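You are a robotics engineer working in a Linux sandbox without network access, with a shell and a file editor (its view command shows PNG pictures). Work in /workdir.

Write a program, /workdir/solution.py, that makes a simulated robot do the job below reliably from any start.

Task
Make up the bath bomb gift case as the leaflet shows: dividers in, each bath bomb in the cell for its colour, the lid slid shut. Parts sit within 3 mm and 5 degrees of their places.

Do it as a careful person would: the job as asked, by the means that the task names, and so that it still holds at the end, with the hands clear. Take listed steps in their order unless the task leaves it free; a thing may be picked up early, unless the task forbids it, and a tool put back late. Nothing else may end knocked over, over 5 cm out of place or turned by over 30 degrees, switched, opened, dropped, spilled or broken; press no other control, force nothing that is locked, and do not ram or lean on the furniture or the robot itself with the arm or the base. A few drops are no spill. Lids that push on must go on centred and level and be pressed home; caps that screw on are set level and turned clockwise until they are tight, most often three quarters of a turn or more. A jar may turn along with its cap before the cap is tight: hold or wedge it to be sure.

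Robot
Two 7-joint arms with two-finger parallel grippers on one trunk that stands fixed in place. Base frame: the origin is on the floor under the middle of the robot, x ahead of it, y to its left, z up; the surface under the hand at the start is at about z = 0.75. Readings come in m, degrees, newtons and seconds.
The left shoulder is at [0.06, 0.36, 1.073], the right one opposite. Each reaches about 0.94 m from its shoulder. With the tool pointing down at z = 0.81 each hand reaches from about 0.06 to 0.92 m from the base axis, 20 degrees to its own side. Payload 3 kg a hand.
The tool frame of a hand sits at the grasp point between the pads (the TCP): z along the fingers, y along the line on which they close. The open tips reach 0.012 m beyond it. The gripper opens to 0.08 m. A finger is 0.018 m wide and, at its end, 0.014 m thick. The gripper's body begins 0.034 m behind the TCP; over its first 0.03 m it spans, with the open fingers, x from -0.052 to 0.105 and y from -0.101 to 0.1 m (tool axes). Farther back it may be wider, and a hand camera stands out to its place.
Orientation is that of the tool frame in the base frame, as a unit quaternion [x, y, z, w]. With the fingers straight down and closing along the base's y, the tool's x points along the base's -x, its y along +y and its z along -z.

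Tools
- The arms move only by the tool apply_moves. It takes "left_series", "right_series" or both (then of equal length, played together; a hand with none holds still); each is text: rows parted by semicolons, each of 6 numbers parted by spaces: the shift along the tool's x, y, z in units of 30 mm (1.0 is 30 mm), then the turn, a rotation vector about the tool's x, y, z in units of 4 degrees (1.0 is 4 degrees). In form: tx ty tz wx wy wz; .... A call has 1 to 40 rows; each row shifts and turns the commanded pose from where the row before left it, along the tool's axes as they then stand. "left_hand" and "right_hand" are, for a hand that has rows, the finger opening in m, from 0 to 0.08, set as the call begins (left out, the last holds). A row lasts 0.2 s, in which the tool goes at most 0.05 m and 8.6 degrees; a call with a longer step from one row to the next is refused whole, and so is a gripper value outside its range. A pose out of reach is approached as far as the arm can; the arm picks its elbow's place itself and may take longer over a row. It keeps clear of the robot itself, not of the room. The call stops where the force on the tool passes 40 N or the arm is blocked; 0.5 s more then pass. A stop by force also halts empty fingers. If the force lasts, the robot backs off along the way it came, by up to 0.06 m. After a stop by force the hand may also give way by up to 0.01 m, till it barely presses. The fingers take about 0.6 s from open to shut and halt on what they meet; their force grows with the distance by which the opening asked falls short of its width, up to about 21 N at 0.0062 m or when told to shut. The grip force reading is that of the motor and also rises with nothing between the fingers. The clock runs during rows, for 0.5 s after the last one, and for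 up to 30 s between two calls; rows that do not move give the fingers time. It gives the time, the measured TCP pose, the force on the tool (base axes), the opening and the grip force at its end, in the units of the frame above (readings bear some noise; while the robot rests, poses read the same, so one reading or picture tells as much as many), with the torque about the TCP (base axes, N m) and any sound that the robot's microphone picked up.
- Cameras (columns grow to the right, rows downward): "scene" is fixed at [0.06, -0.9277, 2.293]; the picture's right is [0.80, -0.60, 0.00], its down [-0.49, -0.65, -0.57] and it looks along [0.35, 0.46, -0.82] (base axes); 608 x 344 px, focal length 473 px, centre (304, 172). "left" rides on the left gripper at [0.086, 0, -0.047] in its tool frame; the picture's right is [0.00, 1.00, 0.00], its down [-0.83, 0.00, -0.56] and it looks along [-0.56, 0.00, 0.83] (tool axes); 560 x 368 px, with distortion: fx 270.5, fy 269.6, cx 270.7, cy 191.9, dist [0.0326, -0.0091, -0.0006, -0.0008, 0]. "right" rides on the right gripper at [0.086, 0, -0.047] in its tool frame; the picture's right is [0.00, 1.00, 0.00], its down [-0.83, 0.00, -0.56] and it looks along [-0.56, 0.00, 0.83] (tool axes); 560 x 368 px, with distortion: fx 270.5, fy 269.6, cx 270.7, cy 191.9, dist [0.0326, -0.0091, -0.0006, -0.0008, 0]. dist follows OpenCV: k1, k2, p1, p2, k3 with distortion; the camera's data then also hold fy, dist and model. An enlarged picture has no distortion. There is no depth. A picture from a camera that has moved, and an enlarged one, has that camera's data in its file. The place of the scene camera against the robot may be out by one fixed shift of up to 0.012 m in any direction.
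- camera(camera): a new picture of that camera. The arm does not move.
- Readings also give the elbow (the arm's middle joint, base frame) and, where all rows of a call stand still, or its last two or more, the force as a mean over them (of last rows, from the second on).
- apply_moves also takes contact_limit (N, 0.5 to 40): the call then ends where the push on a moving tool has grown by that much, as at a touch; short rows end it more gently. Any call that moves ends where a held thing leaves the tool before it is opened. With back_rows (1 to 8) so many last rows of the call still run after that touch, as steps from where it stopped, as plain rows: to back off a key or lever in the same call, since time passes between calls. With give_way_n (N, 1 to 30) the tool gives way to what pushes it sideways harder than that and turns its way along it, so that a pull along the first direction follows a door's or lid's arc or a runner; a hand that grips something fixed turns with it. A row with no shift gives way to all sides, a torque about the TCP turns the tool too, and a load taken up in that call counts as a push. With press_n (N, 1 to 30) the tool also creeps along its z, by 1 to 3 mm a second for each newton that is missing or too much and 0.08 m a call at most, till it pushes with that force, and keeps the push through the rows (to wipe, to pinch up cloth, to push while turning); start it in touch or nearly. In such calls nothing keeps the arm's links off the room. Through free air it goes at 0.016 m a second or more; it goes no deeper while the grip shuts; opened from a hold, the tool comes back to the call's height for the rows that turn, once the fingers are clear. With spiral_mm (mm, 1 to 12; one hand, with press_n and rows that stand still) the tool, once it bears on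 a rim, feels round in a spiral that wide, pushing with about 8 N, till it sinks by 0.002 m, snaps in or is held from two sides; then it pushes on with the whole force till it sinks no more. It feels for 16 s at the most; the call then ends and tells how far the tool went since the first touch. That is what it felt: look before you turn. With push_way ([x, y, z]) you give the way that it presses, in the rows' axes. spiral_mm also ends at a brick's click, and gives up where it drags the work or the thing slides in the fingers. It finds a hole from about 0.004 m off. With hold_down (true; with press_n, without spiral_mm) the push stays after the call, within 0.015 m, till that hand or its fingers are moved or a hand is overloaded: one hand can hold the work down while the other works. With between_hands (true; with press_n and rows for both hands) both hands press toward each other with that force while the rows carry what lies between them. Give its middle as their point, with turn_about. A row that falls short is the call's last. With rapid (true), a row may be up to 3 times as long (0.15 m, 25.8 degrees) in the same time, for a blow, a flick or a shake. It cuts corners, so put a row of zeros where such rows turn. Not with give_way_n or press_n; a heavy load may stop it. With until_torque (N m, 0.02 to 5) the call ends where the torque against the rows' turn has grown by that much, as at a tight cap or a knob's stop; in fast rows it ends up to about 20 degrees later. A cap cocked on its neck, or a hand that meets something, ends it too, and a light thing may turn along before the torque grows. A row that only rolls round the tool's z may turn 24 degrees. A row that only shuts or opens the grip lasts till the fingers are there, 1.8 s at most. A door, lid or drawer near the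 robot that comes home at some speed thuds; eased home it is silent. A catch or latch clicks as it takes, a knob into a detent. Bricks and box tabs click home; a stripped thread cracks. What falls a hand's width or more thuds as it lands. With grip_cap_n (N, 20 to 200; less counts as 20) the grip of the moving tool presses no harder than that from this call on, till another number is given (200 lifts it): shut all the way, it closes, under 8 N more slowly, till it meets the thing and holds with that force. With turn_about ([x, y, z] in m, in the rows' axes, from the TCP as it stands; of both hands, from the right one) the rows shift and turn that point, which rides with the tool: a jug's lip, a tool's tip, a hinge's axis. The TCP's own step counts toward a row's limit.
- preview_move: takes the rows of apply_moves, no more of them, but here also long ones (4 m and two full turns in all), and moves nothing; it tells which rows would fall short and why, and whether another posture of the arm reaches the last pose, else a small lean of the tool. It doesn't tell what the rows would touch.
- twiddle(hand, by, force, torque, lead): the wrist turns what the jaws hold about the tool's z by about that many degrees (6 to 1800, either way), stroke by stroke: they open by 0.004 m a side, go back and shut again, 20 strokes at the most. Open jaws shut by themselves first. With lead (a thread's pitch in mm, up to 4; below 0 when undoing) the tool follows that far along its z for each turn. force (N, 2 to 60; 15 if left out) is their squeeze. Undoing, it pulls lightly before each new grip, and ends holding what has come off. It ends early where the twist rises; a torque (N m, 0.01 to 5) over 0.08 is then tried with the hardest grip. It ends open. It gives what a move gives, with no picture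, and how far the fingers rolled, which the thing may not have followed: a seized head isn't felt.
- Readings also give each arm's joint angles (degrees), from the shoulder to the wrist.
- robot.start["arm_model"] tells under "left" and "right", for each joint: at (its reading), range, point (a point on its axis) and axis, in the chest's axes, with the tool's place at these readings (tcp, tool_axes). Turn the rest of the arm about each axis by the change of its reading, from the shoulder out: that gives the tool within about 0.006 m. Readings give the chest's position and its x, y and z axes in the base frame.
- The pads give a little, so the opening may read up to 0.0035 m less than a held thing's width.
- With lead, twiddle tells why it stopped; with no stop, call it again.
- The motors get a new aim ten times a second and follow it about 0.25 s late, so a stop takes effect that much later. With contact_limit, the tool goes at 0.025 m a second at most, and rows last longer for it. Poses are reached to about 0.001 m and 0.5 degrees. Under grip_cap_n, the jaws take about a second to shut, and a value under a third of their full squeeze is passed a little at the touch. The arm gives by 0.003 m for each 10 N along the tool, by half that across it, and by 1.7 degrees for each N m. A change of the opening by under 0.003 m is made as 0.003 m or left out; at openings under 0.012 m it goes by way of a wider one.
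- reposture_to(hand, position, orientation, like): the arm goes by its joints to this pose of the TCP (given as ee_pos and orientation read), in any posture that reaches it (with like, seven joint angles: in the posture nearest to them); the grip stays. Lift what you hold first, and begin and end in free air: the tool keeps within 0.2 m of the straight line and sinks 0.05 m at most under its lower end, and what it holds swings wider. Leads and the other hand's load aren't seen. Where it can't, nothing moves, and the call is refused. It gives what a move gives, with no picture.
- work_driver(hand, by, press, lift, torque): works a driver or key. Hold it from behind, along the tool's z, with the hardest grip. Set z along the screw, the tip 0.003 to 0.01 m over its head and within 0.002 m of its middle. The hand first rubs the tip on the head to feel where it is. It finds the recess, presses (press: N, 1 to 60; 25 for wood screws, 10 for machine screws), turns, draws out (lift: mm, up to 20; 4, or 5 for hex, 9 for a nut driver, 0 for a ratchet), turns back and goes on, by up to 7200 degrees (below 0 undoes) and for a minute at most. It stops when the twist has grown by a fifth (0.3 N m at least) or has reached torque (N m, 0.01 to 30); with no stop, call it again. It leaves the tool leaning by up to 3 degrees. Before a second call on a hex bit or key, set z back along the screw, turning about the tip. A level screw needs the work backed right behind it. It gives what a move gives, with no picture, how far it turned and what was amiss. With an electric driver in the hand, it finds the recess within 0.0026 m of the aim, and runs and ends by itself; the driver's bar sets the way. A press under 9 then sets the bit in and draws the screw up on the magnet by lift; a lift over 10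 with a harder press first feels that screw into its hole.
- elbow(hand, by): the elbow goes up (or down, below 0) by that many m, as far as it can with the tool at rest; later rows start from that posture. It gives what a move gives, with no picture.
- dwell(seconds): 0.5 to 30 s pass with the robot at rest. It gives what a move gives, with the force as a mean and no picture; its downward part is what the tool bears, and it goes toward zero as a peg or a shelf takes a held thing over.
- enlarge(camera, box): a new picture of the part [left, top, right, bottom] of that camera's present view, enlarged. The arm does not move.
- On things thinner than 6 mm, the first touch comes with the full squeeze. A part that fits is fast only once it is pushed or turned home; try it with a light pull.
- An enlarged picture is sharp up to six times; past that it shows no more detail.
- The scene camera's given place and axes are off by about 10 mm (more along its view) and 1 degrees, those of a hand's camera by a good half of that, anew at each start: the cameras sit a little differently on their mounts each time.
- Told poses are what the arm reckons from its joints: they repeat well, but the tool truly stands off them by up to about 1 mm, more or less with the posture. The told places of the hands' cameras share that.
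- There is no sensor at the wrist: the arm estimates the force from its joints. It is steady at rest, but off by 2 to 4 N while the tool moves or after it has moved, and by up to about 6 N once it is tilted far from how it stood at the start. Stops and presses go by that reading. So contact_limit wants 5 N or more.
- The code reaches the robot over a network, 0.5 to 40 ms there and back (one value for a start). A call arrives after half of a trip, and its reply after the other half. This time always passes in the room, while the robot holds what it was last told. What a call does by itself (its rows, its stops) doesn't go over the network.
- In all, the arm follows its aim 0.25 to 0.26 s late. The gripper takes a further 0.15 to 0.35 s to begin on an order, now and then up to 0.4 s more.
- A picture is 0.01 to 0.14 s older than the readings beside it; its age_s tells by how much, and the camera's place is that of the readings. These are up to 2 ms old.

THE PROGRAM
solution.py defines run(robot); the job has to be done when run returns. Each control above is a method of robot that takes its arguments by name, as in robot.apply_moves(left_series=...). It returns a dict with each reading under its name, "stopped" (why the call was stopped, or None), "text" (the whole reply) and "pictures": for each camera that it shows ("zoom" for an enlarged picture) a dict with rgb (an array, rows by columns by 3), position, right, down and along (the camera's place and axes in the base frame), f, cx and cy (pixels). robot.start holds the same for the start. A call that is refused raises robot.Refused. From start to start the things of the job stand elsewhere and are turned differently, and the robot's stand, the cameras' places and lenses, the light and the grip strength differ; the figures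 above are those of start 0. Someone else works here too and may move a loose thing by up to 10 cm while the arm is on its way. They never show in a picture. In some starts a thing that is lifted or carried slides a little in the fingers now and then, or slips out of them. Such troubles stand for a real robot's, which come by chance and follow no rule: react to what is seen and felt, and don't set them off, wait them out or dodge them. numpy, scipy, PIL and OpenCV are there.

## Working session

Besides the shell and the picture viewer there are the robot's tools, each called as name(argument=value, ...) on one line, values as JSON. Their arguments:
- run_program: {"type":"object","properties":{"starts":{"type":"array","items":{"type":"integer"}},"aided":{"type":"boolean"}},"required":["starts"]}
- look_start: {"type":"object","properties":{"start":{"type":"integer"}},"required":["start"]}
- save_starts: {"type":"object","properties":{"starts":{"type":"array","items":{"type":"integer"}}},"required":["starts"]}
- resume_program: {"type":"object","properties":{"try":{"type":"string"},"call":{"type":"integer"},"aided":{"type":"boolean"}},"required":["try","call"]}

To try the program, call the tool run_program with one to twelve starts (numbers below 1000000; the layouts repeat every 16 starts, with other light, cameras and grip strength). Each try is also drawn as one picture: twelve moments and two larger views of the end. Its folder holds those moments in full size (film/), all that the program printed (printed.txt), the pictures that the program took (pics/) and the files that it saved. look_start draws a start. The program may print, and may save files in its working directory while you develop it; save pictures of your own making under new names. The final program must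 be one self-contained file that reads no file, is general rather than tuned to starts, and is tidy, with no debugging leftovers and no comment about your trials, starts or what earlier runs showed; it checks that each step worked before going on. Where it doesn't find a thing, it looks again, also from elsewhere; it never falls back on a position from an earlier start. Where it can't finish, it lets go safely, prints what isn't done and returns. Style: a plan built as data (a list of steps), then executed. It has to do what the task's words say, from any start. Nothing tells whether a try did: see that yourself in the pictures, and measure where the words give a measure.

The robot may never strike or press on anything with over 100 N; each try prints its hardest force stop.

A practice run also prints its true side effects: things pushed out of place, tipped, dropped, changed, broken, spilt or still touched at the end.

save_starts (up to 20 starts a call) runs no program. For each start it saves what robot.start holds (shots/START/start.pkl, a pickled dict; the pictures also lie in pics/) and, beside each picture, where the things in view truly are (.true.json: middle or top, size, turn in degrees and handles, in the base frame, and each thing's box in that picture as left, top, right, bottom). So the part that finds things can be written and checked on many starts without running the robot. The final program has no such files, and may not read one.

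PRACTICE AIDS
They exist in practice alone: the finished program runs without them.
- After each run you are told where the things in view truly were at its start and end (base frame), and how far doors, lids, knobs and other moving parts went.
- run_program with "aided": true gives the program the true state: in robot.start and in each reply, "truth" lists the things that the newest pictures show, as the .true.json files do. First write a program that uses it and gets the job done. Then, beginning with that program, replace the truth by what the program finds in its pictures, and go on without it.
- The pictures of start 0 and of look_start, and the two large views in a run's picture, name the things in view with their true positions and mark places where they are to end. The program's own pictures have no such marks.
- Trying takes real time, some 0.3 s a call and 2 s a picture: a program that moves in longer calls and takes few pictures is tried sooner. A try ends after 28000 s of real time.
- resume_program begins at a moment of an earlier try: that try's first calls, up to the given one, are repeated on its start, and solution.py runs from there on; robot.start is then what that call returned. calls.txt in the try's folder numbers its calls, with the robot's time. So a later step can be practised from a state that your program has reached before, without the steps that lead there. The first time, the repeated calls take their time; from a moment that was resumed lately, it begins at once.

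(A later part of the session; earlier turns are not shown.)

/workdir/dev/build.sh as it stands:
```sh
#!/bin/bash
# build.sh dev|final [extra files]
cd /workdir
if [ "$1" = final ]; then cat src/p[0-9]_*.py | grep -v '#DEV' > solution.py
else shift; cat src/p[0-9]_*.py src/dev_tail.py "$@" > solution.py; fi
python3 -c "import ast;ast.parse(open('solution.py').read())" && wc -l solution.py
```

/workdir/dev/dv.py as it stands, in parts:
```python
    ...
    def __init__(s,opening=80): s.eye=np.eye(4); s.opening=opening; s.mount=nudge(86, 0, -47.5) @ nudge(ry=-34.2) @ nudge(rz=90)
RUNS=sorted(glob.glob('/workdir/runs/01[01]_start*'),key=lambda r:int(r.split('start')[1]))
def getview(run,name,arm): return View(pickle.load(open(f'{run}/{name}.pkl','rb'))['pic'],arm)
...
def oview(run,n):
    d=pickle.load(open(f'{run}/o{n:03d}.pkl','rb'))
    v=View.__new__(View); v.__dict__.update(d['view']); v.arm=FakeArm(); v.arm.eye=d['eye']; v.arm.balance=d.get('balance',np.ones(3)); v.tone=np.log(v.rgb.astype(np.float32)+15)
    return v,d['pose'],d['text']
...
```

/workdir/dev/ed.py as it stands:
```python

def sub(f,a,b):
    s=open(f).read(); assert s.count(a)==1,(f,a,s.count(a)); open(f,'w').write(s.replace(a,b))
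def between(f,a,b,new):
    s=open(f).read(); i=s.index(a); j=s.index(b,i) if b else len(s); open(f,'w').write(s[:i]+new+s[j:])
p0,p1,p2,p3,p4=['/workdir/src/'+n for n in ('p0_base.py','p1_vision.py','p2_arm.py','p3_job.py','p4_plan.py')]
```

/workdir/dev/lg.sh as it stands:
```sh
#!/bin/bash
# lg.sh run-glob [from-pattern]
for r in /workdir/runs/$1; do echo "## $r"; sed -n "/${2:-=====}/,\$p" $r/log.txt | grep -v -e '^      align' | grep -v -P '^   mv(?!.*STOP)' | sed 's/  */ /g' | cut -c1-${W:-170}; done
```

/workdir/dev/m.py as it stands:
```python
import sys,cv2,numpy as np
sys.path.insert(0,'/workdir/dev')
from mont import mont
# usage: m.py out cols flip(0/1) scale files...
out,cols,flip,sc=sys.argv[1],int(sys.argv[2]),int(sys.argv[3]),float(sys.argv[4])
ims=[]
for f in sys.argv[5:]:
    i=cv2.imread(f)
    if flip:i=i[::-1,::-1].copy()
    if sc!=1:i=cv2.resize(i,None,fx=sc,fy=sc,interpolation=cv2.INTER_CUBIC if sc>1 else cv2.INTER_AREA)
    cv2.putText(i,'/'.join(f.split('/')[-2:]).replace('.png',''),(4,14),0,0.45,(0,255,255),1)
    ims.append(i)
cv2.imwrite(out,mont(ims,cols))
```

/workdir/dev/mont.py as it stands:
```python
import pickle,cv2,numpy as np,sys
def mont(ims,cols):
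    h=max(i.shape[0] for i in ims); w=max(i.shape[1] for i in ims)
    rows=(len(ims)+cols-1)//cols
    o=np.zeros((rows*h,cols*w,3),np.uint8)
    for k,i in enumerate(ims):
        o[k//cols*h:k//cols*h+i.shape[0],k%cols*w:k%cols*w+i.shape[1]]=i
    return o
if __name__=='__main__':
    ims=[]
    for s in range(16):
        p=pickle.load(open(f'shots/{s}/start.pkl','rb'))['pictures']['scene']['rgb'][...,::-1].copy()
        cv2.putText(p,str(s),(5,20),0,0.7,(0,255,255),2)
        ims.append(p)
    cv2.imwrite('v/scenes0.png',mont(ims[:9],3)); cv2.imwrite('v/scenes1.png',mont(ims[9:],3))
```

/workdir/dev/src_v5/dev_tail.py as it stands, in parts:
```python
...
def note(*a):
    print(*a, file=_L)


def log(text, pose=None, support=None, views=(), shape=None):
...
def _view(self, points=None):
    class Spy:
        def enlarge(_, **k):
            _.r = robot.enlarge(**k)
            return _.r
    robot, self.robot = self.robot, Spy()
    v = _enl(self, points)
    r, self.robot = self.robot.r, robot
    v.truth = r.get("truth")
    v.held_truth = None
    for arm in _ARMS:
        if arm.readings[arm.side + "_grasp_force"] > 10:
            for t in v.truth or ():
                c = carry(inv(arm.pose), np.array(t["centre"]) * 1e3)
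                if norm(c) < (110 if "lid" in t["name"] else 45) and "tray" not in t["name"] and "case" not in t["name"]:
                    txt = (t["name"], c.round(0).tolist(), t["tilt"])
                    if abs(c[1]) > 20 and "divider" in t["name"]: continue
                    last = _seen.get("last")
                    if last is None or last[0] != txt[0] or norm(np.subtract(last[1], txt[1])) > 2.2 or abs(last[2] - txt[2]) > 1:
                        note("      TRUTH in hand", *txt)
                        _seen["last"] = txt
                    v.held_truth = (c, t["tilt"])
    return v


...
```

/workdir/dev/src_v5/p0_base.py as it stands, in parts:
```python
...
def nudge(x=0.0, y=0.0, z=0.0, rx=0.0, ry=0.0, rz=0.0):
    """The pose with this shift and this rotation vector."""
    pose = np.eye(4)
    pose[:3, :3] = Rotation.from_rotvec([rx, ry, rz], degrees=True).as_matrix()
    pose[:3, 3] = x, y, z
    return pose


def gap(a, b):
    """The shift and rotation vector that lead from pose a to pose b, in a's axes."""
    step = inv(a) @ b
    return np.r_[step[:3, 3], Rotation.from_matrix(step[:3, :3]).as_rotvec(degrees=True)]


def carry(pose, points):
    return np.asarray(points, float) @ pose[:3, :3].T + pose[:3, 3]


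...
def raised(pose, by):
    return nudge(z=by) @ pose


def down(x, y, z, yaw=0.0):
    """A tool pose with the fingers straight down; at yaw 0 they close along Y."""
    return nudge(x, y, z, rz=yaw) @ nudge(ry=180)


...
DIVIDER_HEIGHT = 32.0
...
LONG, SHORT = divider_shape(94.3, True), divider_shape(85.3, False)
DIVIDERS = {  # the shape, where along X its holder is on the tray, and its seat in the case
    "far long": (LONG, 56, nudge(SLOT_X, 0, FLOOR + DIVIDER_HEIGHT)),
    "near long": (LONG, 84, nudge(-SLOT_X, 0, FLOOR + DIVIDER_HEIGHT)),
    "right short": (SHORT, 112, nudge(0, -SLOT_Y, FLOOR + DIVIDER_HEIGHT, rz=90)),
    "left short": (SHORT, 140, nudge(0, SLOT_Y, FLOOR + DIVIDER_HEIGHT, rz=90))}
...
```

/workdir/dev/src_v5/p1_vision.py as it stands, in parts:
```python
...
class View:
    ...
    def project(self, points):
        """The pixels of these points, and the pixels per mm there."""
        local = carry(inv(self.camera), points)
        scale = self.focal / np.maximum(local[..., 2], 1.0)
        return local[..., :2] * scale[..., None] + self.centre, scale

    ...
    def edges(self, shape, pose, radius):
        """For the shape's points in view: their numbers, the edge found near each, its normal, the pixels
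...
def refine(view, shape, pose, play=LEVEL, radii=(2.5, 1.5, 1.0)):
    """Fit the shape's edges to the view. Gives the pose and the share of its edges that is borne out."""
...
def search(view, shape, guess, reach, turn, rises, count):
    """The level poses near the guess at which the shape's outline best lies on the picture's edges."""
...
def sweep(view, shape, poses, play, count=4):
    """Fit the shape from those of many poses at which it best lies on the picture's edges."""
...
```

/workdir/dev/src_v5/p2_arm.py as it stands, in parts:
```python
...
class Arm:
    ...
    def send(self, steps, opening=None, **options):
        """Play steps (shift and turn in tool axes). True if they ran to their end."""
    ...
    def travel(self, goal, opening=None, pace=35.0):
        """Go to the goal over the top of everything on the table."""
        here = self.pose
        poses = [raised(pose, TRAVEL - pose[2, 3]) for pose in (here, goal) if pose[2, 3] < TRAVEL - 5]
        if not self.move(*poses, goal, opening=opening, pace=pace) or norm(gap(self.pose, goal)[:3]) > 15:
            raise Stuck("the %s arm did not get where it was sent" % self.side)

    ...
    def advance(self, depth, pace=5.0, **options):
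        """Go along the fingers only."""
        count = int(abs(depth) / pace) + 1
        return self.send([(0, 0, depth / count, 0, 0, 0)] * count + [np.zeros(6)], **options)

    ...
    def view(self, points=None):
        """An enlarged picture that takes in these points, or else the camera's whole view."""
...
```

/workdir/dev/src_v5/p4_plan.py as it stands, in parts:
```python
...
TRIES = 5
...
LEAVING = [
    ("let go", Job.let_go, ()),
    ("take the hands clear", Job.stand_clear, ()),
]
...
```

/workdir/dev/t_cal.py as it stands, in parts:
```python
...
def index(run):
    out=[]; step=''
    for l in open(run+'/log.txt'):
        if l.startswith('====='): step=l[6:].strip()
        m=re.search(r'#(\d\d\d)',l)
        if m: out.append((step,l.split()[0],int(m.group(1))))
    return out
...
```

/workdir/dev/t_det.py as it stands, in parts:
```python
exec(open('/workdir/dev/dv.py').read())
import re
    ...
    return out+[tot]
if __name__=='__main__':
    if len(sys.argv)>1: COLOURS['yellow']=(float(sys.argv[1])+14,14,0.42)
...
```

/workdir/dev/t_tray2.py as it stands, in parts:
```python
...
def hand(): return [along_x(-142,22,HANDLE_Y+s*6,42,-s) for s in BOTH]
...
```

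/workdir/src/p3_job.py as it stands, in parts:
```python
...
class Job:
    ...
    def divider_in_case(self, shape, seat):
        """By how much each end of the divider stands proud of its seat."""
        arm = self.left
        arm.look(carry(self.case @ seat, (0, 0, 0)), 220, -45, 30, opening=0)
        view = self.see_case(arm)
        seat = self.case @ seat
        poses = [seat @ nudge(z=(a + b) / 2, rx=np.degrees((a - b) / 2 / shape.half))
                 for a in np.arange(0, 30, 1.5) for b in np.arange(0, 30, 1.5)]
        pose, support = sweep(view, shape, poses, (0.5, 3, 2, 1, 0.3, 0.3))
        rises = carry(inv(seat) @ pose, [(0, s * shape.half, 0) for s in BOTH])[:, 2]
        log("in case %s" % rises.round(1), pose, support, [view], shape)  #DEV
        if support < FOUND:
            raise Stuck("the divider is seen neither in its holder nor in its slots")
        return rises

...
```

```bash
cd /workdir; sed -n '/fit the far long/,/STUCK/p' runs/036_start81/log.txt | cut -c1-170 | grep -v '^      align' | tail -42; sed -n '/fit the near long/,/STUCK/p' runs/036_start81/log.txt | grep '^      align'
```

```text
   mv l t=98.8 n=17 [666.2 115.5 797.6] yaw -89.8 F [-0.9, -1.0, 0.7] open 3.5 44.3  
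   mv l t=101.2 n=9 [666.8 115.5 782. ] yaw -89.8 F [-0.4, -1.1, 3.5] open 3.5 44.4  
   mv l t=102.9 n=4 [666.8 115.5 782. ] yaw -89.8 F [-0.2, -1.0, 3.6] open 11.5 0.0  
   mv l t=104.3 n=4 [666.  115.  821.9] yaw -89.8 F [0.5, -1.2, 0.7] open 11.5 0.1  
   mv l t=106.8 n=10 [646.8 113.7 922.7] yaw -45.0 F [1.2, 0.1, 0.0] open 0.0 34.1  
see_case [637.92  93.94 749.75] yaw 0.24 sup 0.90  #019
in case [0.8 0.5] [666.48  94.51 787.39] yaw 0.24 sup 0.76  #020
===== fit the near long divider
   mv l t=110.2 n=10 [632.9 396.3 856.5] yaw -91.9 F [0.9, 0.0, -1.0] open 10.9 0.1  
divider [ 0.9  0.1 -0.3 -0.  -0.  -0.1] [682.5  358.62 785.74] yaw -2.15 sup 0.87  #021
   mv l t=112.0 n=5 [683.2 379.8 802.1] yaw -92.4 F [1.4, 0.8, 1.2] open 10.9 0.1  
   mv l t=113.6 n=5 [684.  380.1 801.9] yaw -92.4 F [1.1, 0.5, 1.0] open 10.9 0.1  
   mv l t=116.0 n=9 [684.5 379.7 771.1] yaw -92.4 F [0.9, -0.9, 3.2] open 10.9 0.0  
   mv l t=117.9 n=5 [684.5 379.7 771.1] yaw -92.4 F [0.7, -0.5, 3.1] open 3.5 44.1  
   mv l t=120.7 n=11 [683.7 379.9 890.1] yaw -92.4 F [0.8, -1.0, -0.6] open 3.5 43.9  
      TRUTH in hand long divider [-21.0, 0.0, 11.0] 8
held [ 0.42 -0.07  0.96 -0.28  0.   -0.12] [682.55 358.89 904.74] yaw -2.53 sup 0.81  #022
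   mv l t=123.8 n=12 [610.1 115.5 888. ] yaw -89.5 F [1.7, -0.4, 1.9] open 3.5 43.7  
see_case [637.44  94.1  749.68] yaw 0.28 sup 0.98  #023
   mv l t=125.4 n=4 [607.9 115.1 835.7] yaw -89.5 F [-0.8, -0.4, 0.5] open 3.5 44.3  
see_case [638.01  93.93 749.68] yaw 0.36 sup 0.99  #024
   mv l t=127.2 n=5 [609.6 115.8 835.5] yaw -89.5 F [-1.9, -1.2, -0.1] open 3.5 43.9  
   mv l t=128.8 n=5 [609.3 114.  835.4] yaw -89.5 F [0.3, 0.3, -0.7] open 3.5 43.5  
   mv l t=130.3 n=5 [609.7 114.9 835.2] yaw -89.5 F [0.8, -0.5, 0.6] open 3.5 44.0  
   mv l t=133.1 n=11 [610.3 114.1 810.3] yaw -89.4 F [-1.0, -0.1, 6.7] open 3.5 44.1  
      TRUTH in hand long divider [-20.0, 0.0, 13.0] 13
   mv l t=134.7 n=5 [609.1 114.8 809.7] yaw -89.5 F [0.2, -0.9, 6.2] open 3.5 44.0  
   mv l t=136.3 n=5 [609.5 114.6 809.6] yaw -89.7 F [-1.5, -0.7, 4.9] open 3.5 44.2  
   mv l t=137.9 n=5 [609.6 114.5 809.4] yaw -89.7 F [0.1, -0.3, 4.5] open 3.5 44.2  
   mv l t=139.5 n=5 [609.2 114.5 809.1] yaw -89.4 F [-0.8, -2.5, 4.1] open 3.5 44.1  
   mv l t=141.1 n=5 [609.6 114.  808.8] yaw -89.5 F [-0.5, -1.1, 4.0] open 3.5 44.4  
   mv l t=145.1 n=17 [610.9 113.4 803.1] yaw -89.7 F [1.8, -1.7, 11.6] open 3.5 44.2  
   mv l t=146.8 n=12 [610.6 114.7 799.8] yaw -89.7 F [3.0, -1.2, -1.1] open 3.5 44.0 STOP stopped in row 6 (left hand): the force on the tool changed by as much as was as
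   mv l t=148.8 n=7 [610.6 114.3 825.3] yaw -89.8 F [-0.1, 1.0, -4.9] open 3.5 44.1  
comes free [638.77  94.99 749.55] yaw 1.25 sup 0.32  #025
   mv l t=151.4 n=10 [610.4 115.2 800.7] yaw -89.8 F [0.4, -1.0, -2.2] open 3.5 44.0  
   mv l t=153.0 n=4 [610.3 115.2 799.7] yaw -89.8 F [-0.6, -1.1, 0.6] open 11.5 0.0  
   mv l t=154.3 n=4 [610.1 114.6 840.4] yaw -89.8 F [1.7, -0.8, -0.6] open 11.5 0.1  
   mv l t=156.7 n=9 [589.4 112.9 922.8] yaw -44.7 F [2.1, -0.3, -0.8] open 0.0 34.2  
see_case [637.88  95.67 749.97] yaw 1.12 sup 0.97  #026
in case [29.2  1.5] [609.48  94.98 802.26] yaw 1.00 sup 0.38  #027
STUCK the divider is seen neither in its holder nor in its slots
      align [ 0.03  0.95  0.27  0.23 -0.26 -0.29]
      align [-0.61  0.06  0.06  0.24 -0.26 -0.28]
      align [-0.27  1.51 -0.4   0.24 -0.07  0.04]
      align [-1.16  0.01 -0.52  0.23 -0.08  0.04]
      align [ 0.63  0.28 -0.61  0.26 -0.08  0.05]
      align [-0.15  0.15 -0.69  0.23 -0.06  0.01]
      align [ 0.9  -0.69  2.98  0.36 -0.76  0.16]
      align [-0.08  0.74  2.82  0.06 -0.73  0.05]
      align [ 0.26  0.12  2.53  0.01 -0.59 -0.11]
      align [ 0.3   0.2   2.51  0.4  -0.54 -0.12]
      align [ 0.19  0.46  2.05  0.24 -0.78  0.13]
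      align [ 0.72  0.16  1.65  0.16 -0.65  0.05]
```

```bash
cd /workdir; cat > dev/t_held.py <<'EOF'
exec(open('/workdir/dev/dv.py').read())
import re
def held_views(pat):
    for run in sorted(glob.glob('/workdir/runs/'+pat)):
        try: L=open(run+'/log.txt').read()
        except: continue
        for m in re.finditer(r'\nheld .*#(\d+)',L):
            n=int(m.group(1)); step=re.findall('===== (.*)',L[:m.start()])[-1]
            try: v,pose,text=oview(run,n)
            except Exception as e: continue
            if getattr(v,'held_truth',None) is None: continue
            yield run,n,step,v,pose,L[m.end():]
if __name__=='__main__':
  c=0
  for pat in ('02[4-9]*','03[06]*'):
    for run,n,step,v,pose,rest in held_views(pat):
        c+=1
        p,t=v.held_truth
        nxt=re.search(r'STUCK.*|=====.*',rest).group(0)
        later=re.findall('TRUTH in hand.*',rest[:rest.index(nxt)])
        if t>0 or p[2]>3.6 or 'STUCK' in nxt: print(run[-11:],n,step,p.round(1),t,nxt[:50],[l[14:] for l in later])
  print(c)
EOF
python3 dev/t_held.py; cd runs/036_start81; python3 ../../dev/m.py ../../v/a.png 2 0 1 o016.jpg o022.jpg o018.jpg o024.jpg; grep -n '^held' log.txt
```

```text
024_start34 17 fit the far long divider [-20.8   0.4   4.3] 0 ===== fit the near long divider []
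024_start34 29 fit the right short divider [-12.   -0.2   4.3] 0 ===== fit the left short divider []
024_start34 35 fit the left short divider [-12.4  -0.3  11.9] 0 STUCK the load slid in the fingers []
024_start34 40 fit the left short divider [-10.2  -0.2  24.2] 12 STUCK the load slid in the fingers []
024_start34 45 fit the left short divider [-11.7  -0.5  11. ] 0 ===== put a pink bomb in cell (1, 0) []
024_start48 28 fit the right short divider [-11.9  -0.2   3.8] 0 ===== fit the left short divider ['short divider [-13.0, 1.0, 4.0] 0']
024_start48 34 fit the left short divider [-12.2   0.2  11.7] 0 ===== put a pink bomb in cell (1, 0) ['short divider [-14.0, 1.0, 11.0] 0']
024_start49 16 fit the far long divider [-21.6  -0.1   4.5] 0 ===== fit the near long divider []
024_start49 22 fit the near long divider [-21.3  -0.4   4. ] 0 ===== fit the right short divider []
024_start49 28 fit the right short divider [-12.4   0.1   4. ] 0 ===== fit the left short divider []
024_start49 34 fit the left short divider [-12.2  -0.5  10.9] 0 ===== put a pink bomb in cell (1, 0) []
024_start50 16 fit the far long divider [-22.1   0.2   4.1] 0 ===== fit the near long divider []
024_start50 22 fit the near long divider [-20.7  -0.4   3.7] 0 ===== fit the right short divider []
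024_start50 28 fit the right short divider [-11.2  -0.5   4.1] 0 ===== fit the left short divider []
024_start50 34 fit the left short divider [-12.    0.3  11.8] 0 ===== put a pink bomb in cell (1, 0) []
024_start51 16 fit the far long divider [-20.7  -0.5   4.6] 0 ===== fit the near long divider []
024_start51 22 fit the near long divider [-20.3   0.1   3.6] 0 ===== fit the right short divider []
024_start51 28 fit the right short divider [-12.1  -0.4   3.9] 0 ===== fit the left short divider []
024_start51 34 fit the left short divider [-12.   -0.5  11.5] 0 ===== put a pink bomb in cell (1, 0) []
024_start52 30 fit the right short divider [-12.1   0.4   4.1] 0 ===== fit the left short divider []
024_start52 36 fit the left short divider [-12.7   0.3  11.1] 0 ===== put a pink bomb in cell (1, 0) []
024_start53 16 fit the far long divider [-20.4  -0.2   3.9] 0 ===== fit the near long divider []
024_start53 22 fit the near long divider [-20.   -0.3   3.9] 0 ===== fit the right short divider ['long divider [-19.0, -1.0, 4.0] 0']
024_start53 34 fit the left short divider [-11.4  -0.6  11.7] 0 ===== put a pink bomb in cell (1, 0) []
024_start54 14 fit the far long divider [-20.2   0.2   3.8] 0 ===== fit the near long divider []
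024_start54 20 fit the near long divider [-21.1   0.    4.3] 0 ===== fit the right short divider []
024_start54 26 fit the right short divider [-11.8  -0.3   4.3] 0 ===== fit the left short divider ['short divider [-11.0, 0.0, 3.0] 0']
024_start54 32 fit the left short divider [-12.   -0.1  10.9] 0 ===== put a pink bomb in cell (1, 0) []
024_start55 22 fit the near long divider [-21.2   0.2   3.2] 1 ===== fit the right short divider []
024_start55 28 fit the right short divider [-11.5   0.3   4. ] 0 ===== fit the left short divider []
024_start55 34 fit the left short divider [-12.8  -0.2   9.9] 0 ===== put a pink bomb in cell (1, 0) []
024_start56 16 fit the far long divider [-21.9  -0.2   4.1] 1 ===== fit the near long divider []
024_start56 22 fit the near long divider [-20.6  -0.3   4. ] 0 ===== fit the right short divider ['long divider [-20.0, 1.0, 3.0] 0']
024_start56 28 fit the right short divider [-11.8  -0.    4.2] 0 ===== fit the left short divider []
024_start56 34 fit the left short divider [-11.3  -0.4  10.9] 0 ===== put a pink bomb in cell (1, 0) []
025_start16 31 fit the far long divider [-23.7   0.3   1.4] 0 STUCK the divider met something on its way down ['long divider [-25.0, 0.0, 3.0] 0', 'long divider [-24.0, -0.0, -1.0] 8']
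025_start16 38 fit the far long divider [-23.3  -0.3   2. ] 0 STUCK the divider met something on its way down ['long divider [-23.0, -0.0, -1.0] 8']
025_start17 34 fit the left short divider [-12.6   0.4  10.6] 0 ===== let go []
025_start20 28 fit the right short divider [-12.   -0.4  20. ] 10 STUCK the load slid in the fingers []
025_start23 16 fit the far long divider [-21.    0.    2.1] 0 STUCK the divider met something on its way down []
025_start23 41 fit the left short divider [-11.9  -0.1  10.1] 1 ===== let go []
025_start26 34 fit the left short divider [-13.   -0.2  10.8] 1 STUCK the divider met something on its way down []
025_start31 22 fit the near long divider [-20.6  -0.1  15.4] 8 STUCK the load slid in the fingers []
025_start31 27 fit the near long divider [-21.5   0.3   2.2] 0 STUCK the divider met something on its way down []
025_start31 34 fit the near long divider [-20.9  -0.4   1.5] 0 STUCK the divider met something on its way down []
025_start31 41 fit the near long divider [-20.3   0.6   2.1] 0 STUCK the divider met something on its way down ['long divider [-19.0, -1.0, 2.0] 1']
025_start31 49 fit the near long divider [-21.2   0.1   2.9] 0 STUCK the divider met something on its way down []
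026_start16 34 fit the left short divider [-12.   -0.   10.4] 0 ===== put a pink bomb in cell (1, 0) []
026_start17 34 fit the left short divider [-12.4  -0.   11.3] 0 ===== put a pink bomb in cell (1, 0) []
026_start20 34 fit the left short divider [-12.8  -0.3  10.6] 0 ===== put a pink bomb in cell (1, 0) ['short divider [-13.0, 1.0, 10.0] 0']
026_start23 34 fit the left short divider [-12.6  -0.6  10.4] 0 ===== put a pink bomb in cell (1, 0) []
026_start26 34 fit the left short divider [-12.2   0.1  11.1] 0 ===== put a pink bomb in cell (1, 0) []
026_start31 34 fit the left short divider [-12.    0.1  10.5] 0 ===== put a pink bomb in cell (1, 0) []
027_start24 28 fit the right short divider [-14.6   0.    0.8] 1 ===== fit the left short divider []
028_start57 22 fit the near long divider [-20.3   0.2  19. ] 8 STUCK the load slid in the fingers []
028_start57 33 fit the right short divider [-11.4  -0.3  14. ] 7 STUCK the load slid in the fingers []
030_start71 22 fit the near long divider [-21.6   0.7   1.7] 0 STUCK the divider met something on its way down []
036_start74 34 fit the left short divider [-12.    0.2  13.6] 12 STUCK the load slid in the fingers []
036_start74 39 fit the left short divider [-12.8   0.1  11.7] 1 ===== put a pink bomb in cell (1, 0) ['short divider [-12.0, -0.0, 12.0] 1']
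036_start76 28 fit the right short divider [-11.2  -0.5  14. ] 14 STUCK the load slid in the fingers []
036_start81 22 fit the near long divider [-20.9   0.2  11.1] 8 STUCK the divider is seen neither in its holder no ['long divider [-20.0, 0.0, 13.0] 13']
036_start86 14 fit the far long divider [-21.9  -0.7   1.5] 1 ===== fit the near long divider []
036_start87 18 fit the far long divider [-21.2  -0.1  20.3] 11 STUCK the load slid in the fingers []
262
67:held [ 0.35 -0.12 -0.64 -0.15 -0.   -0.06] [654.41 359.05 902.68] yaw -2.09 sup 0.94  #016
101:held [ 0.42 -0.07  0.96 -0.28  0.   -0.12] [682.55 358.89 904.74] yaw -2.53 sup 0.81  #022
```

View /workdir/v/a.png

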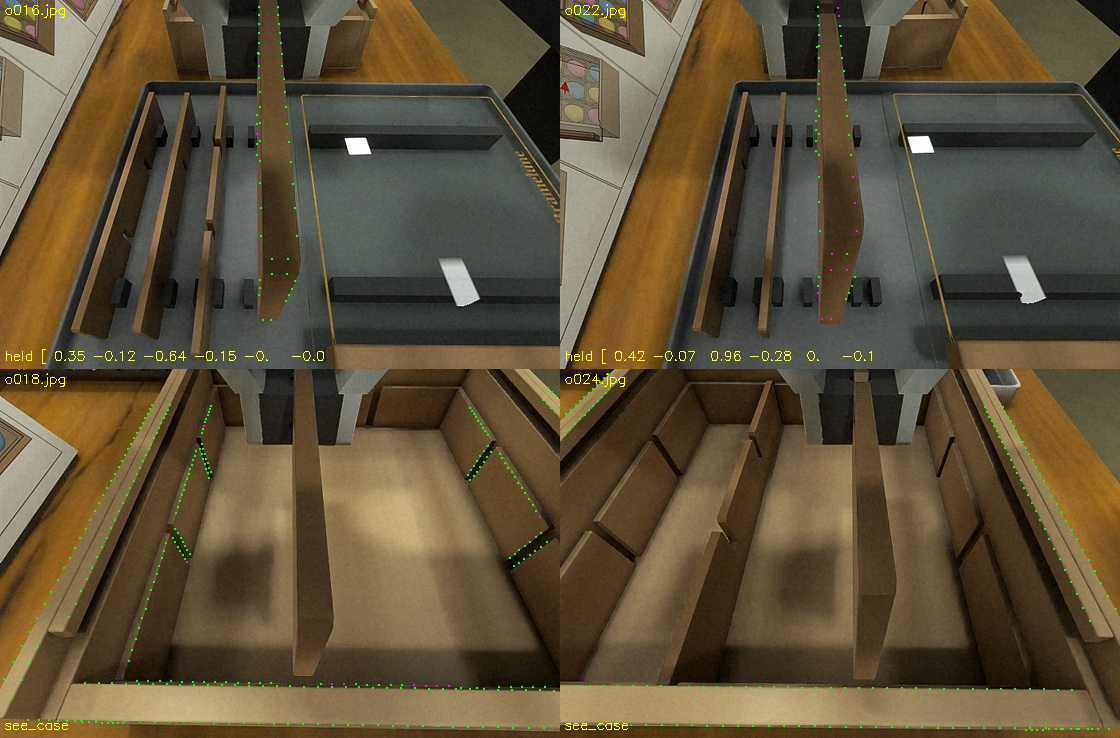

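```bash
cd /workdir; cat > dev/t_held2.py <<'EOF'
exec(open('/workdir/dev/t_held.py').read().split("if __name__")[0])
from multiprocessing import Pool
def tight(view,shape,pose,tol):
    which,hit,normal,scale,trust=view.edges(shape,pose,0.5)
    if not len(which): return 0
    miss=((view.project(carry(pose,shape.points[which]))[0]-hit)*normal).sum(1)/scale
    return np.mean(trust*np.exp(-0.5*(miss/tol)**2))
def one(a):
    run,n,step,kind=a
    v,pose,text=oview(run,n if kind=='held' else n+2)
    if getattr(v,'held_truth',None) is None: return None
    shape=LONG if 'long' in step else SHORT
    v0,p0,_=oview(run,n); held=inv(v0.tool)@p0
    v.blockers=v.blockers[:1]
    guess=v.tool@held
    play=(1,0.05,0.05,0.02,0.1,0.5)
    e,se=refine(v,shape,guess,(1,0.5,0.7,0.3,0.1,0.5),(1.5,1,0.5))
    about=nudge(0,shape.half-73,-14)
    poses=[guess@about@nudge(0,0,-z,rx=r)@inv(about) for z in np.arange(0,25,2) for r in np.arange(-16,16.1,1)]
    t0=time.time()
    b,sb=sweep(v,shape,poses,(1,1,1,1,0.1,0.5))
    b,sb=refine(v,shape,b,(1,1,1,1,0.1,0.5),(0.5,0.5))
    g=gap(guess@about,b@about)
    return (run[-11:],n,kind,v.held_truth[0][2]-carry(held,(0,0,-16))[2],v.held_truth[1],se,sb,tight(v,shape,e,0.12),tight(v,shape,b,0.12),g[2],g[3],time.time()-t0)
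if __name__=='__main__':
    A=[(run,n,step,k) for pat in ('02[5-9]*','03[06]*') for run,n,step,v,pose,rest in held_views(pat) for k in ('held','case') if k=='held' or 'STUCK the load' not in rest[:rest.find('see_case',rest.find('see_case')+5)]]
    R=[r for r in Pool(8).map(one,A) if r]
    pickle.dump(R,open('/workdir/dev/held2.pkl','wb'))
    for k in ('held','case'):
        Q=[r for r in R if r[2]==k]; print(k,len(Q))
        for r in Q:
            if r[4]>3: print('POS',r[:2],np.round(r[3:],2))
        N=sorted([r for r in Q if r[4]<=3],key=lambda r:r[7]-r[8])
        for r in N[:8]: print('neg',r[:2],np.round(r[3:],2))
        print('far',sum(abs(r[9])>4 or abs(r[10])>3 for r in N), 'tight pct',np.percentile([r[7] for r in N],(0,2,10,50)).round(2))
EOF
nproc; OMP_NUM_THREADS=1 python3 dev/t_held2.py
```

```text
2
held 220
POS ('025_start20', 28) [ 17.73  10.     0.66   0.9    0.24   0.39 -14.57  11.47   0.57]
POS ('025_start31', 22) [13.4   8.    0.75  0.83  0.43  0.66 -8.24  8.62  0.62]
POS ('028_start57', 22) [ 16.61   8.     0.69   0.9    0.17   0.74 -12.09   4.8    0.51]
POS ('028_start57', 33) [ 12.19   7.     0.68   0.86   0.33   0.47 -11.9    5.9    0.51]
POS ('036_start74', 34) [11.43 12.    0.81  0.87  0.3   0.64 -6.09  8.99  0.43]
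POS ('036_start76', 28) [11.43 14.    0.76  0.86  0.39  0.74 -9.68 14.31  0.47]
POS ('036_start81', 22) [10.03  8.    0.79  0.89  0.41  0.53 -3.99  6.15  0.47]
POS ('036_start87', 18) [ 18.01  11.     0.58   0.87   0.28   0.68 -11.91   8.05   0.41]
neg ('025_start31', 41) [0.2  0.   0.81 0.81 0.28 0.46 0.32 1.29 0.62]
neg ('030_start79', 34) [-0.36  0.    0.71  0.7   0.35  0.51  0.12 -2.17  0.51]
neg ('030_start71', 22) [-0.43  0.    0.81  0.88  0.47  0.61  0.09  1.17  0.6 ]
neg ('036_start84', 28) [-0.17  0.    0.85  0.84  0.52  0.65 -1.78  0.19  0.43]
neg ('036_start84', 16) [0.1  0.   0.85 0.84 0.44 0.57 0.16 0.04 0.56]
neg ('025_start23', 16) [0.1  0.   0.81 0.82 0.56 0.68 0.12 1.13 0.64]
neg ('028_start59', 14) [-0.61  0.    0.85  0.85  0.42  0.54  0.21  0.06  0.56]
neg ('025_start17', 28) [-0.05  0.    0.74  0.76  0.49  0.59  0.09 -0.82  0.66]
far 25 tight pct [0.19 0.35 0.48 0.62]
case 213
POS ('036_start81', 22) [ 9.54  8.    0.59  0.71  0.25  0.52 -6.39  7.56  0.21]
neg ('030_start79', 34) [-0.69  0.    0.79  0.79  0.32  0.47  0.14 -0.23  0.54]
neg ('028_start67', 22) [-0.68  0.    0.66  0.66  0.37  0.49  0.    2.02  0.5 ]
neg ('030_start79', 22) [-0.71  0.    0.68  0.68  0.27  0.39  0.07 -0.17  0.56]
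neg ('025_start23', 16) [-0.26  0.    0.61  0.61  0.35  0.45 -0.04  2.04  0.65]
neg ('030_start79', 16) [-0.28  0.    0.64  0.64  0.29  0.39  0.05 -0.15  0.53]
neg ('028_start67', 16) [-0.49  0.    0.65  0.69  0.46  0.54 -0.04  1.92  0.49]
neg ('027_start34', 22) [0.25 0.   0.65 0.61 0.4  0.48 0.04 0.96 0.48]
neg ('025_start31', 27) [-0.01  0.    0.61  0.65  0.23  0.31  0.17  1.    0.65]
far 16 tight pct [0.13 0.28 0.35 0.47]
```

```bash
cd /workdir/runs; python3 ../dev/m.py ../v/a.png 2 0 1.4 034_start71/o009.jpg 036_start81/o027.jpg; grep END 036_start81/log.txt | head -5; grep -n "" 034_start71/calls.txt | sed -n '108,125p'; awk '$2>150 && $2<158' 036_start81/calls.txt
```

```text
END wooden gift case [ 0.  0. 31.] -89.0 0
END long divider [-28.    0.5  39. ] -90.0 11
END short divider [106.5 259.2  20. ] -92.0 0
END long divider [28.   0.5 21. ] -89.0 0
END short divider [ 77.6 260.7  20. ] -92.0 4
108:108 129.1 s apply_moves
109:109 129.1 s enlarge
110:110 130.6 s apply_moves
111:111 130.6 s enlarge
112:112 132.2 s apply_moves
113:113 132.2 s enlarge
114:114 134.9 s apply_moves
115:115 134.9 s enlarge
116:116 136.4 s apply_moves
117:117 136.5 s enlarge
118:118 138.0 s apply_moves
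119:119 138.0 s enlarge
120:120 141.9 s apply_moves
121:121 144.0 s apply_moves
122:122 146.0 s apply_moves
123:123 146.0 s enlarge
124:124 148.5 s apply_moves
125:125 150.0 s apply_moves
120 151.4 s apply_moves
121 153.0 s apply_moves
122 154.3 s apply_moves
123 156.7 s apply_moves
124 156.7 s enlarge
```

View /workdir/v/a.png

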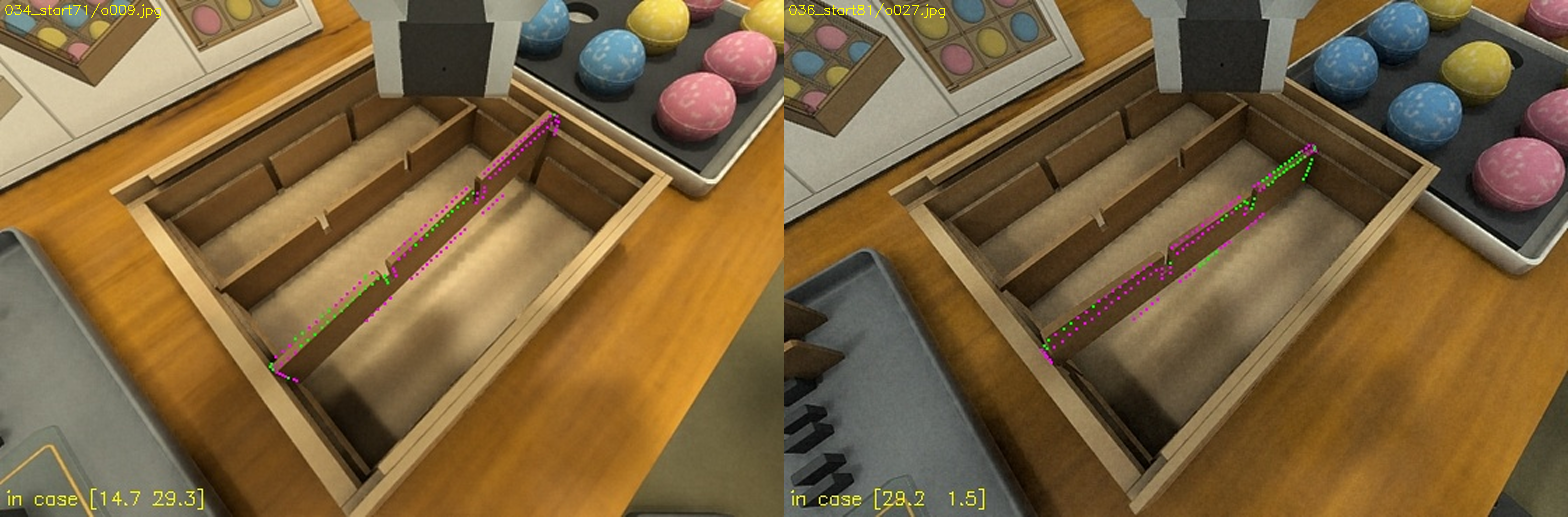

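```bash
cd /workdir; python3 - <<'EOF'
exec(open('/workdir/dev/ed.py').read())
sub(p3,'''        poses = [seat @ nudge(z=(a + b) / 2, rx=np.degrees((a - b) / 2 / shape.half))
                 for a in np.arange(0, 30, 1.5) for b in np.arange(0, 30, 1.5)]
        pose, support = sweep(view, shape, poses, (0.5, 3, 2, 1, 0.3, 0.3))
''','''        middle = nudge(z=-DIVIDER_HEIGHT / 2)
        poses = [seat @ middle @ nudge(z=(a + b) / 2, rx=np.degrees((a - b) / 2 / shape.half)) @ inv(middle)
                 for a in np.arange(0, 42, 1.5) for b in np.arange(0, 42, 1.5)]
        pose, support = sweep(view, shape, poses, (0.5, 3, 2, 1, 0.3, 0.3))
''')
EOF
cat > dev/x10.py <<'EOF'
def _rep(job, tag):
    arm = job.left
    view = arm.view()
    T = [(t["centre"], t["yaw"], t["tilt"]) for t in view.truth if "case" in t["name"] or "long" in t["name"]]
    note("REP", tag, view.tool[:3, 3].round(1), T, arm.readings["left_wrist_force"])
def _exp(job):
    shape, holder, seat = DIVIDERS["near long"]
    arm = job.left
    for limit, sway in ((12, 0), (25, 0), (25, 1.5), (25, 2.5)):
        try:
            rises = job.divider_in_case(shape, seat)
        except Stuck:
            note("not seen, last rises used")
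        if rises.max() < 2:
            break
        y = np.clip(5 * (rises[0] - rises[1]), 24 - shape.half, shape.half - 24)
        top = job.case @ seat @ down(0, y, 12, -90)
        arm.travel(raised(top, rises.max() + 5))
        arm.advance(rises.max() + 7, pace=3, contact_limit=limit)
        _rep(job, "pressed")
        if sway:
            arm.send([np.zeros(6)] * 5 + [(0, s * sway, 0, 0, 0, 0) for s in (1, -1, -1, 1) * 4] + [np.zeros(6)] * 3, press_n=limit)
            _rep(job, "swayed")
PLAN = [("exp", _exp, ())]; TRIES = 1; LEAVING = []
EOF
python3 dev/resume.py 036_start81 'fit the near long divider' dev/x10.py; sed -n '126,128p' runs/034_start71/calls.txt
```

```text
1362 solution.py
call 80
126 151.4 s apply_moves
127 151.4 s enlarge
128 153.7 s apply_moves
```

resume_program(try="036_start81", call=122, aided=true)

```text
start 81: the program ran to its end; ended at 198 s after 27 calls; force stops 0; side effects: gift long0 is still touched; picture: runs/037_start81/film.png
truly, at the start (base frame, m): wooden gift case middle [0.662, 0.092, 0.781], turned -92.0 degrees; long divider middle [0.716, 0.358, 0.77], turned -93.0 degrees; short divider middle [0.771, 0.355, 0.77], turned -93.0 degrees; long divider middle [0.688, 0.359, 0.77], turned -93.0 degrees; short divider middle [0.743, 0.357, 0.77], turned -93.0 degrees; pink bath bomb middle [0.513, -0.076, 0.78], turned -92.0 degrees; pink bath bomb middle [0.511, -0.142, 0.78], turned -92.0 degrees; yellow bath bomb middle [0.508, -0.208, 0.78], turned -92.0 degrees; blue bath bomb middle [0.579, -0.078, 0.78], turned -92.0 degrees; yellow bath bomb middle [0.576, -0.144, 0.78], turned -92.0 degrees; pink bath bomb middle [0.567, -0.289, 0.772], turned -28.0 degrees; blue bath bomb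 middle [0.645, -0.081, 0.78], turned -92.0 degrees; blue bath bomb middle [0.642, -0.147, 0.78], turned -92.0 degrees; yellow bath bomb middle [0.64, -0.213, 0.78], turned -92.0 degrees; sliding lid middle [0.572, 0.367, 0.782], turned -93.0 degrees; white kit tray middle [0.576, -0.144, 0.759], turned -92.0 degrees
truly, at the end (base frame, m): wooden gift case middle [0.639, 0.095, 0.781], turned -89.0 degrees; long divider middle [0.613, 0.095, 0.786], turned -91.0 degrees; short divider middle [0.74, 0.356, 0.77], turned -92.0 degrees; long divider middle [0.667, 0.096, 0.771], turned -89.0 degrees; short divider middle [0.711, 0.357, 0.77], turned -92.0 degrees; pink bath bomb middle [0.513, -0.076, 0.78], turned -92.0 degrees; pink bath bomb middle [0.511, -0.142, 0.78], turned -92.0 degrees; yellow bath bomb middle [0.508, -0.208, 0.78], turned -92.0 degrees; blue bath bomb middle [0.579, -0.078, 0.78], turned -92.0 degrees; yellow bath bomb middle [0.576, -0.144, 0.78], turned -92.0 degrees; pink bath bomb middle [0.567, -0.289, 0.772], turned -28.0 degrees; blue bath bomb middle [0.645, -0.081, 0.78], turned -92.0 degrees; blue bath bomb middle [0.642, -0.147, 0.78], turned -92.0 degrees; yellow bath bomb middle [0.64, -0.213, 0.78], turned -92.0 degrees; sliding lid middle [0.54, 0.366, 0.782], turned -92.0 degrees; grey kit tray middle [0.6, 0.362, 0.761], turned -92.0 degrees
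```

```bash
cd /workdir; W=200 dev/lg.sh '037*' 'exp' | head -30;  python3 dev/resume.py 030_start71 'fit the near long divider' dev/x10.py
```

```text
## /workdir/runs/037_start81
===== exp
see_case [637.82 95.6 749.77] yaw 1.14 sup 0.97 #001
in case [39.8 -0.8] [609.57 91.81 806.21] yaw 0.89 sup 0.72 #002
 mv l t=162.1 n=17 [608.8 165.2 830.4] yaw -88.7 F [1.5, -0.1, 0.1] open 0.0 34.3 STOP stopped in row 8 (left hand): the force on the tool changed by as much as was asked; the c 
REP pressed [608.8 165.1 830.5] [([0.638, 0.095, 0.781], -89.0, 0), ([0.611, 0.095, 0.787], -90.0, 10), ([0.666, 0.096, 0.771], -89.0, 0)] [1.5, -0.1, 0.1]
see_case [637.73 95.63 749.79] yaw 1.13 sup 0.96 #003
in case [38.1 -0.3] [609.57 92.02 805.67] yaw 0.82 sup 0.70 #004
 mv l t=170.2 n=17 [608.9 165.5 827.6] yaw -89.0 F [1.2, -0.6, 5.9] open 0.0 33.9 STOP stopped in row 10 (left hand): the force on the tool changed by as much as was asked; the 
REP pressed [608.9 165.5 827.6] [([0.638, 0.095, 0.781], -89.0, 0), ([0.611, 0.095, 0.786], -90.0, 10), ([0.666, 0.096, 0.771], -89.0, 0)] [1.2, -0.6, 5.9]
see_case [638. 95.56 749.89] yaw 1.11 sup 0.98 #005
in case [38.9 0.6] [609.67 92.27 806.59] yaw 0.96 sup 0.70 #006
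 mv l t=178.4 n=17 [609.2 165. 827.6] yaw -88.9 F [-0.3, 1.1, 5.3] open 0.0 33.9 STOP stopped in row 11 (left hand): the force on the tool changed by as much as was asked; the 
REP pressed [609.4 165.1 827.7] [([0.638, 0.095, 0.781], -89.0, 0), ([0.612, 0.095, 0.786], -90.0, 10), ([0.667, 0.096, 0.771], -89.0, 0)] [-0.3, 1.1, 5.3]
REP swayed [610.8 162.3 826.8] [([0.638, 0.095, 0.781], -89.0, 0), ([0.612, 0.095, 0.786], -91.0, 10), ([0.667, 0.096, 0.771], -89.0, 0)] [-3.2, -1.5, 24.3]
see_case [638.13 95.56 749.96] yaw 1.06 sup 0.96 #007
in case [39.8 1.3] [609.9 92.16 807.44] yaw 0.88 sup 0.62 #008
 mv l t=192.1 n=17 [609.1 166.1 827.9] yaw -88.9 F [2.0, 0.3, 3.1] open 0.0 34.4 STOP stopped in row 11 (left hand): the force on the tool changed by as much as was asked; the 
REP pressed [609.4 166.2 827.8] [([0.638, 0.095, 0.781], -89.0, 0), ([0.612, 0.095, 0.786], -90.0, 10), ([0.667, 0.096, 0.771], -89.0, 0)] [2.0, 0.3, 3.1]
REP swayed [610.3 165.5 827.4] [([0.639, 0.095, 0.781], -89.0, 0), ([0.613, 0.095, 0.786], -91.0, 10), ([0.667, 0.096, 0.771], -89.0, 0)] [-3.0, 3.7, 23.8]
END wooden gift case [-0. 0. 31.] -89.0 0
END long divider [-26. 0.5 36. ] -91.0 10
END short divider [105.5 259.2 20. ] -92.0 0
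END long divider [28. 0.5 21. ] -89.0 0
END short divider [ 76.6 260.7 20. ] -92.0 4
END pink bath bomb [-129. -168.8 30. ] -92.0 0
END pink bath bomb [-132.1 -234.7 30. ] -92.0 0
END yellow bath bomb [-136.3 -300.7 30. ] -92.0 0
END blue bath bomb [ -63. -171.9 30. ] -92.0 0
END yellow bath bomb [ -67.2 -237.9 30. ] -92.0 0
1362 solution.py
call 83
```

resume_program(try="034_start71", call=126, aided=true)

```text
start 71: the program ran to its end; ended at 194 s after 27 calls; force stops 0; side effects: gift long0 is still touched; picture: runs/038_start71/film.png
truly, at the start (base frame, m): wooden gift case middle [0.724, 0.069, 0.781], turned -75.0 degrees; long divider middle [0.767, 0.352, 0.77], turned -87.0 degrees; short divider middle [0.823, 0.355, 0.77], turned -87.0 degrees; long divider middle [0.739, 0.351, 0.77], turned -87.0 degrees; short divider middle [0.795, 0.354, 0.77], turned -87.0 degrees; pink bath bomb middle [0.579, -0.134, 0.78], turned -90.0 degrees; pink bath bomb middle [0.579, -0.2, 0.78], turned -90.0 degrees; yellow bath bomb middle [0.579, -0.266, 0.78], turned -90.0 degrees; blue bath bomb middle [0.645, -0.134, 0.78], turned -90.0 degrees; yellow bath bomb middle [0.645, -0.2, 0.78], turned -90.0 degrees; pink bath bomb middle [0.645, -0.266, 0.78], turned -90.0 degrees; blue bath bomb middle [0.711, -0.134, 0.78], turned -90.0 degrees; blue bath bomb middle [0.689, -0.369, 0.772], turned 100.0 degrees; yellow bath bomb middle [0.711, -0.266, 0.78], turned -90.0 degrees; sliding lid middle [0.623, 0.347, 0.782], turned -87.0 degrees; grey kit tray middle [0.683, 0.348, 0.761], turned -87.0 degrees
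truly, at the end (base frame, m): wooden gift case middle [0.654, 0.071, 0.781], turned -90.0 degrees; long divider middle [0.629, 0.071, 0.793], turned -89.0 degrees; short divider middle [0.792, 0.356, 0.77], turned -87.0 degrees; long divider middle [0.682, 0.07, 0.771], turned -90.0 degrees; short divider middle [0.764, 0.354, 0.77], turned -87.0 degrees; pink bath bomb middle [0.579, -0.134, 0.78], turned -90.0 degrees; pink bath bomb middle [0.579, -0.2, 0.78], turned -90.0 degrees; yellow bath bomb middle [0.579, -0.266, 0.78], turned -90.0 degrees; blue bath bomb middle [0.645, -0.134, 0.78], turned -90.0 degrees; yellow bath bomb middle [0.645, -0.2, 0.78], turned -90.0 degrees; pink bath bomb middle [0.645, -0.266, 0.78], turned -90.0 degrees; blue bath bomb middle [0.711, -0.134, 0.78], turned -90.0 degrees; blue bath bomb middle [0.689, -0.369, 0.772], turned 100.0 degrees; yellow bath bomb middle [0.711, -0.266, 0.78], turned -90.0 degrees; sliding lid middle [0.591, 0.346, 0.782], turned -87.0 degrees; white kit tray middle [0.645, -0.2, 0.759], turned -90.0 degrees
```

```bash
cd /workdir; W=200 dev/lg.sh '038*' 'exp' | head -30
```

```text
## /workdir/runs/038_start71
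===== exp
see_case [653.18 73.38 749.91] yaw -0.21 sup 0.96 #001
in case [12.7 37.8] [625.1 75.63 812.18] yaw 0.03 sup 0.64 #002
 mv l t=159.0 n=16 [625.9 2.1 828.7] yaw -90.0 F [-0.4, 1.1, -0.3] open 0.0 30.4 STOP stopped in row 8 (left hand): the force on the tool changed by as much as was asked; the c 
REP pressed [625.7 2.6 829.3] [([0.653, 0.072, 0.781], -90.0, 0), ([0.627, 0.072, 0.793], -89.0, 5), ([0.682, 0.071, 0.771], -90.0, 0)] [-0.4, 1.1, -0.3]
see_case [652.98 73.44 749.85] yaw -0.20 sup 0.94 #003
in case [12.1 40.2] [624.86 75.91 813. ] yaw -0.33 sup 0.63 #004
 mv l t=167.1 n=17 [625.5 2.4 828.9] yaw -90.3 F [-0.1, 0.7, 3.7] open 0.0 30.1 STOP stopped in row 11 (left hand): the force on the tool changed by as much as was asked; the 
REP pressed [625.4 2.6 829.1] [([0.653, 0.072, 0.781], -90.0, 0), ([0.627, 0.072, 0.793], -89.0, 5), ([0.682, 0.071, 0.771], -90.0, 0)] [-0.1, 0.7, 3.7]
see_case [653.08 73.18 750.04] yaw -0.20 sup 0.96 #005
in case [16.4 40.6] [624.96 74.85 815.57] yaw -0.03 sup 0.67 #006
 mv l t=175.3 n=17 [625.8 2.7 828.9] yaw -90.2 F [-0.8, 0.8, 3.6] open 0.0 30.4 STOP stopped in row 11 (left hand): the force on the tool changed by as much as was asked; the 
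REP pressed [625.4 2.7 829.1] [([0.653, 0.072, 0.781], -90.0, 0), ([0.628, 0.072, 0.793], -89.0, 7), ([0.682, 0.071, 0.771], -90.0, 0)] [-0.8, 0.8, 3.6]
REP swayed [626.2 2.4 828.7] [([0.653, 0.071, 0.781], -90.0, 0), ([0.628, 0.071, 0.793], -89.0, 8), ([0.682, 0.071, 0.771], -90.0, 0)] [-4.0, 4.3, 25.3]
see_case [653.32 73.01 749.55] yaw -0.19 sup 0.94 #007
in case [17.4 42.8] [625.39 75.77 816.62] yaw -0.11 sup 0.57 #008
 mv l t=189.0 n=18 [625.5 2.4 828.8] yaw -90.2 F [-0.7, 0.7, 3.0] open 0.0 30.4 STOP stopped in row 12 (left hand): the force on the tool changed by as much as was asked; the 
REP pressed [625.5 2.3 829.3] [([0.653, 0.071, 0.781], -90.0, 0), ([0.628, 0.071, 0.793], -89.0, 7), ([0.682, 0.071, 0.771], -90.0, 0)] [-0.7, 0.7, 3.0]
REP swayed [626.3 1.9 828.4] [([0.654, 0.071, 0.781], -90.0, 0), ([0.629, 0.071, 0.793], -89.0, 8), ([0.682, 0.07, 0.771], -90.0, 0)] [-5.5, 5.0, 26.7]
END wooden gift case [ 0. 0. 31.] -90.0 0
END long divider [-25. 0. 43.] -89.0 8
END short divider [138. 285. 20.] -87.0 0
END long divider [28. -1. 21.] -90.0 0
END short divider [110. 283. 20.] -87.0 0
END pink bath bomb [ -75. -205. 30.] -90.0 0
END pink bath bomb [ -75. -271. 30.] -90.0 0
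END yellow bath bomb [ -75. -337. 30.] -90.0 0
END blue bath bomb [ -9. -205. 30.] -90.0 0
END yellow bath bomb [ -9. -271. 30.] -90.0 0
```

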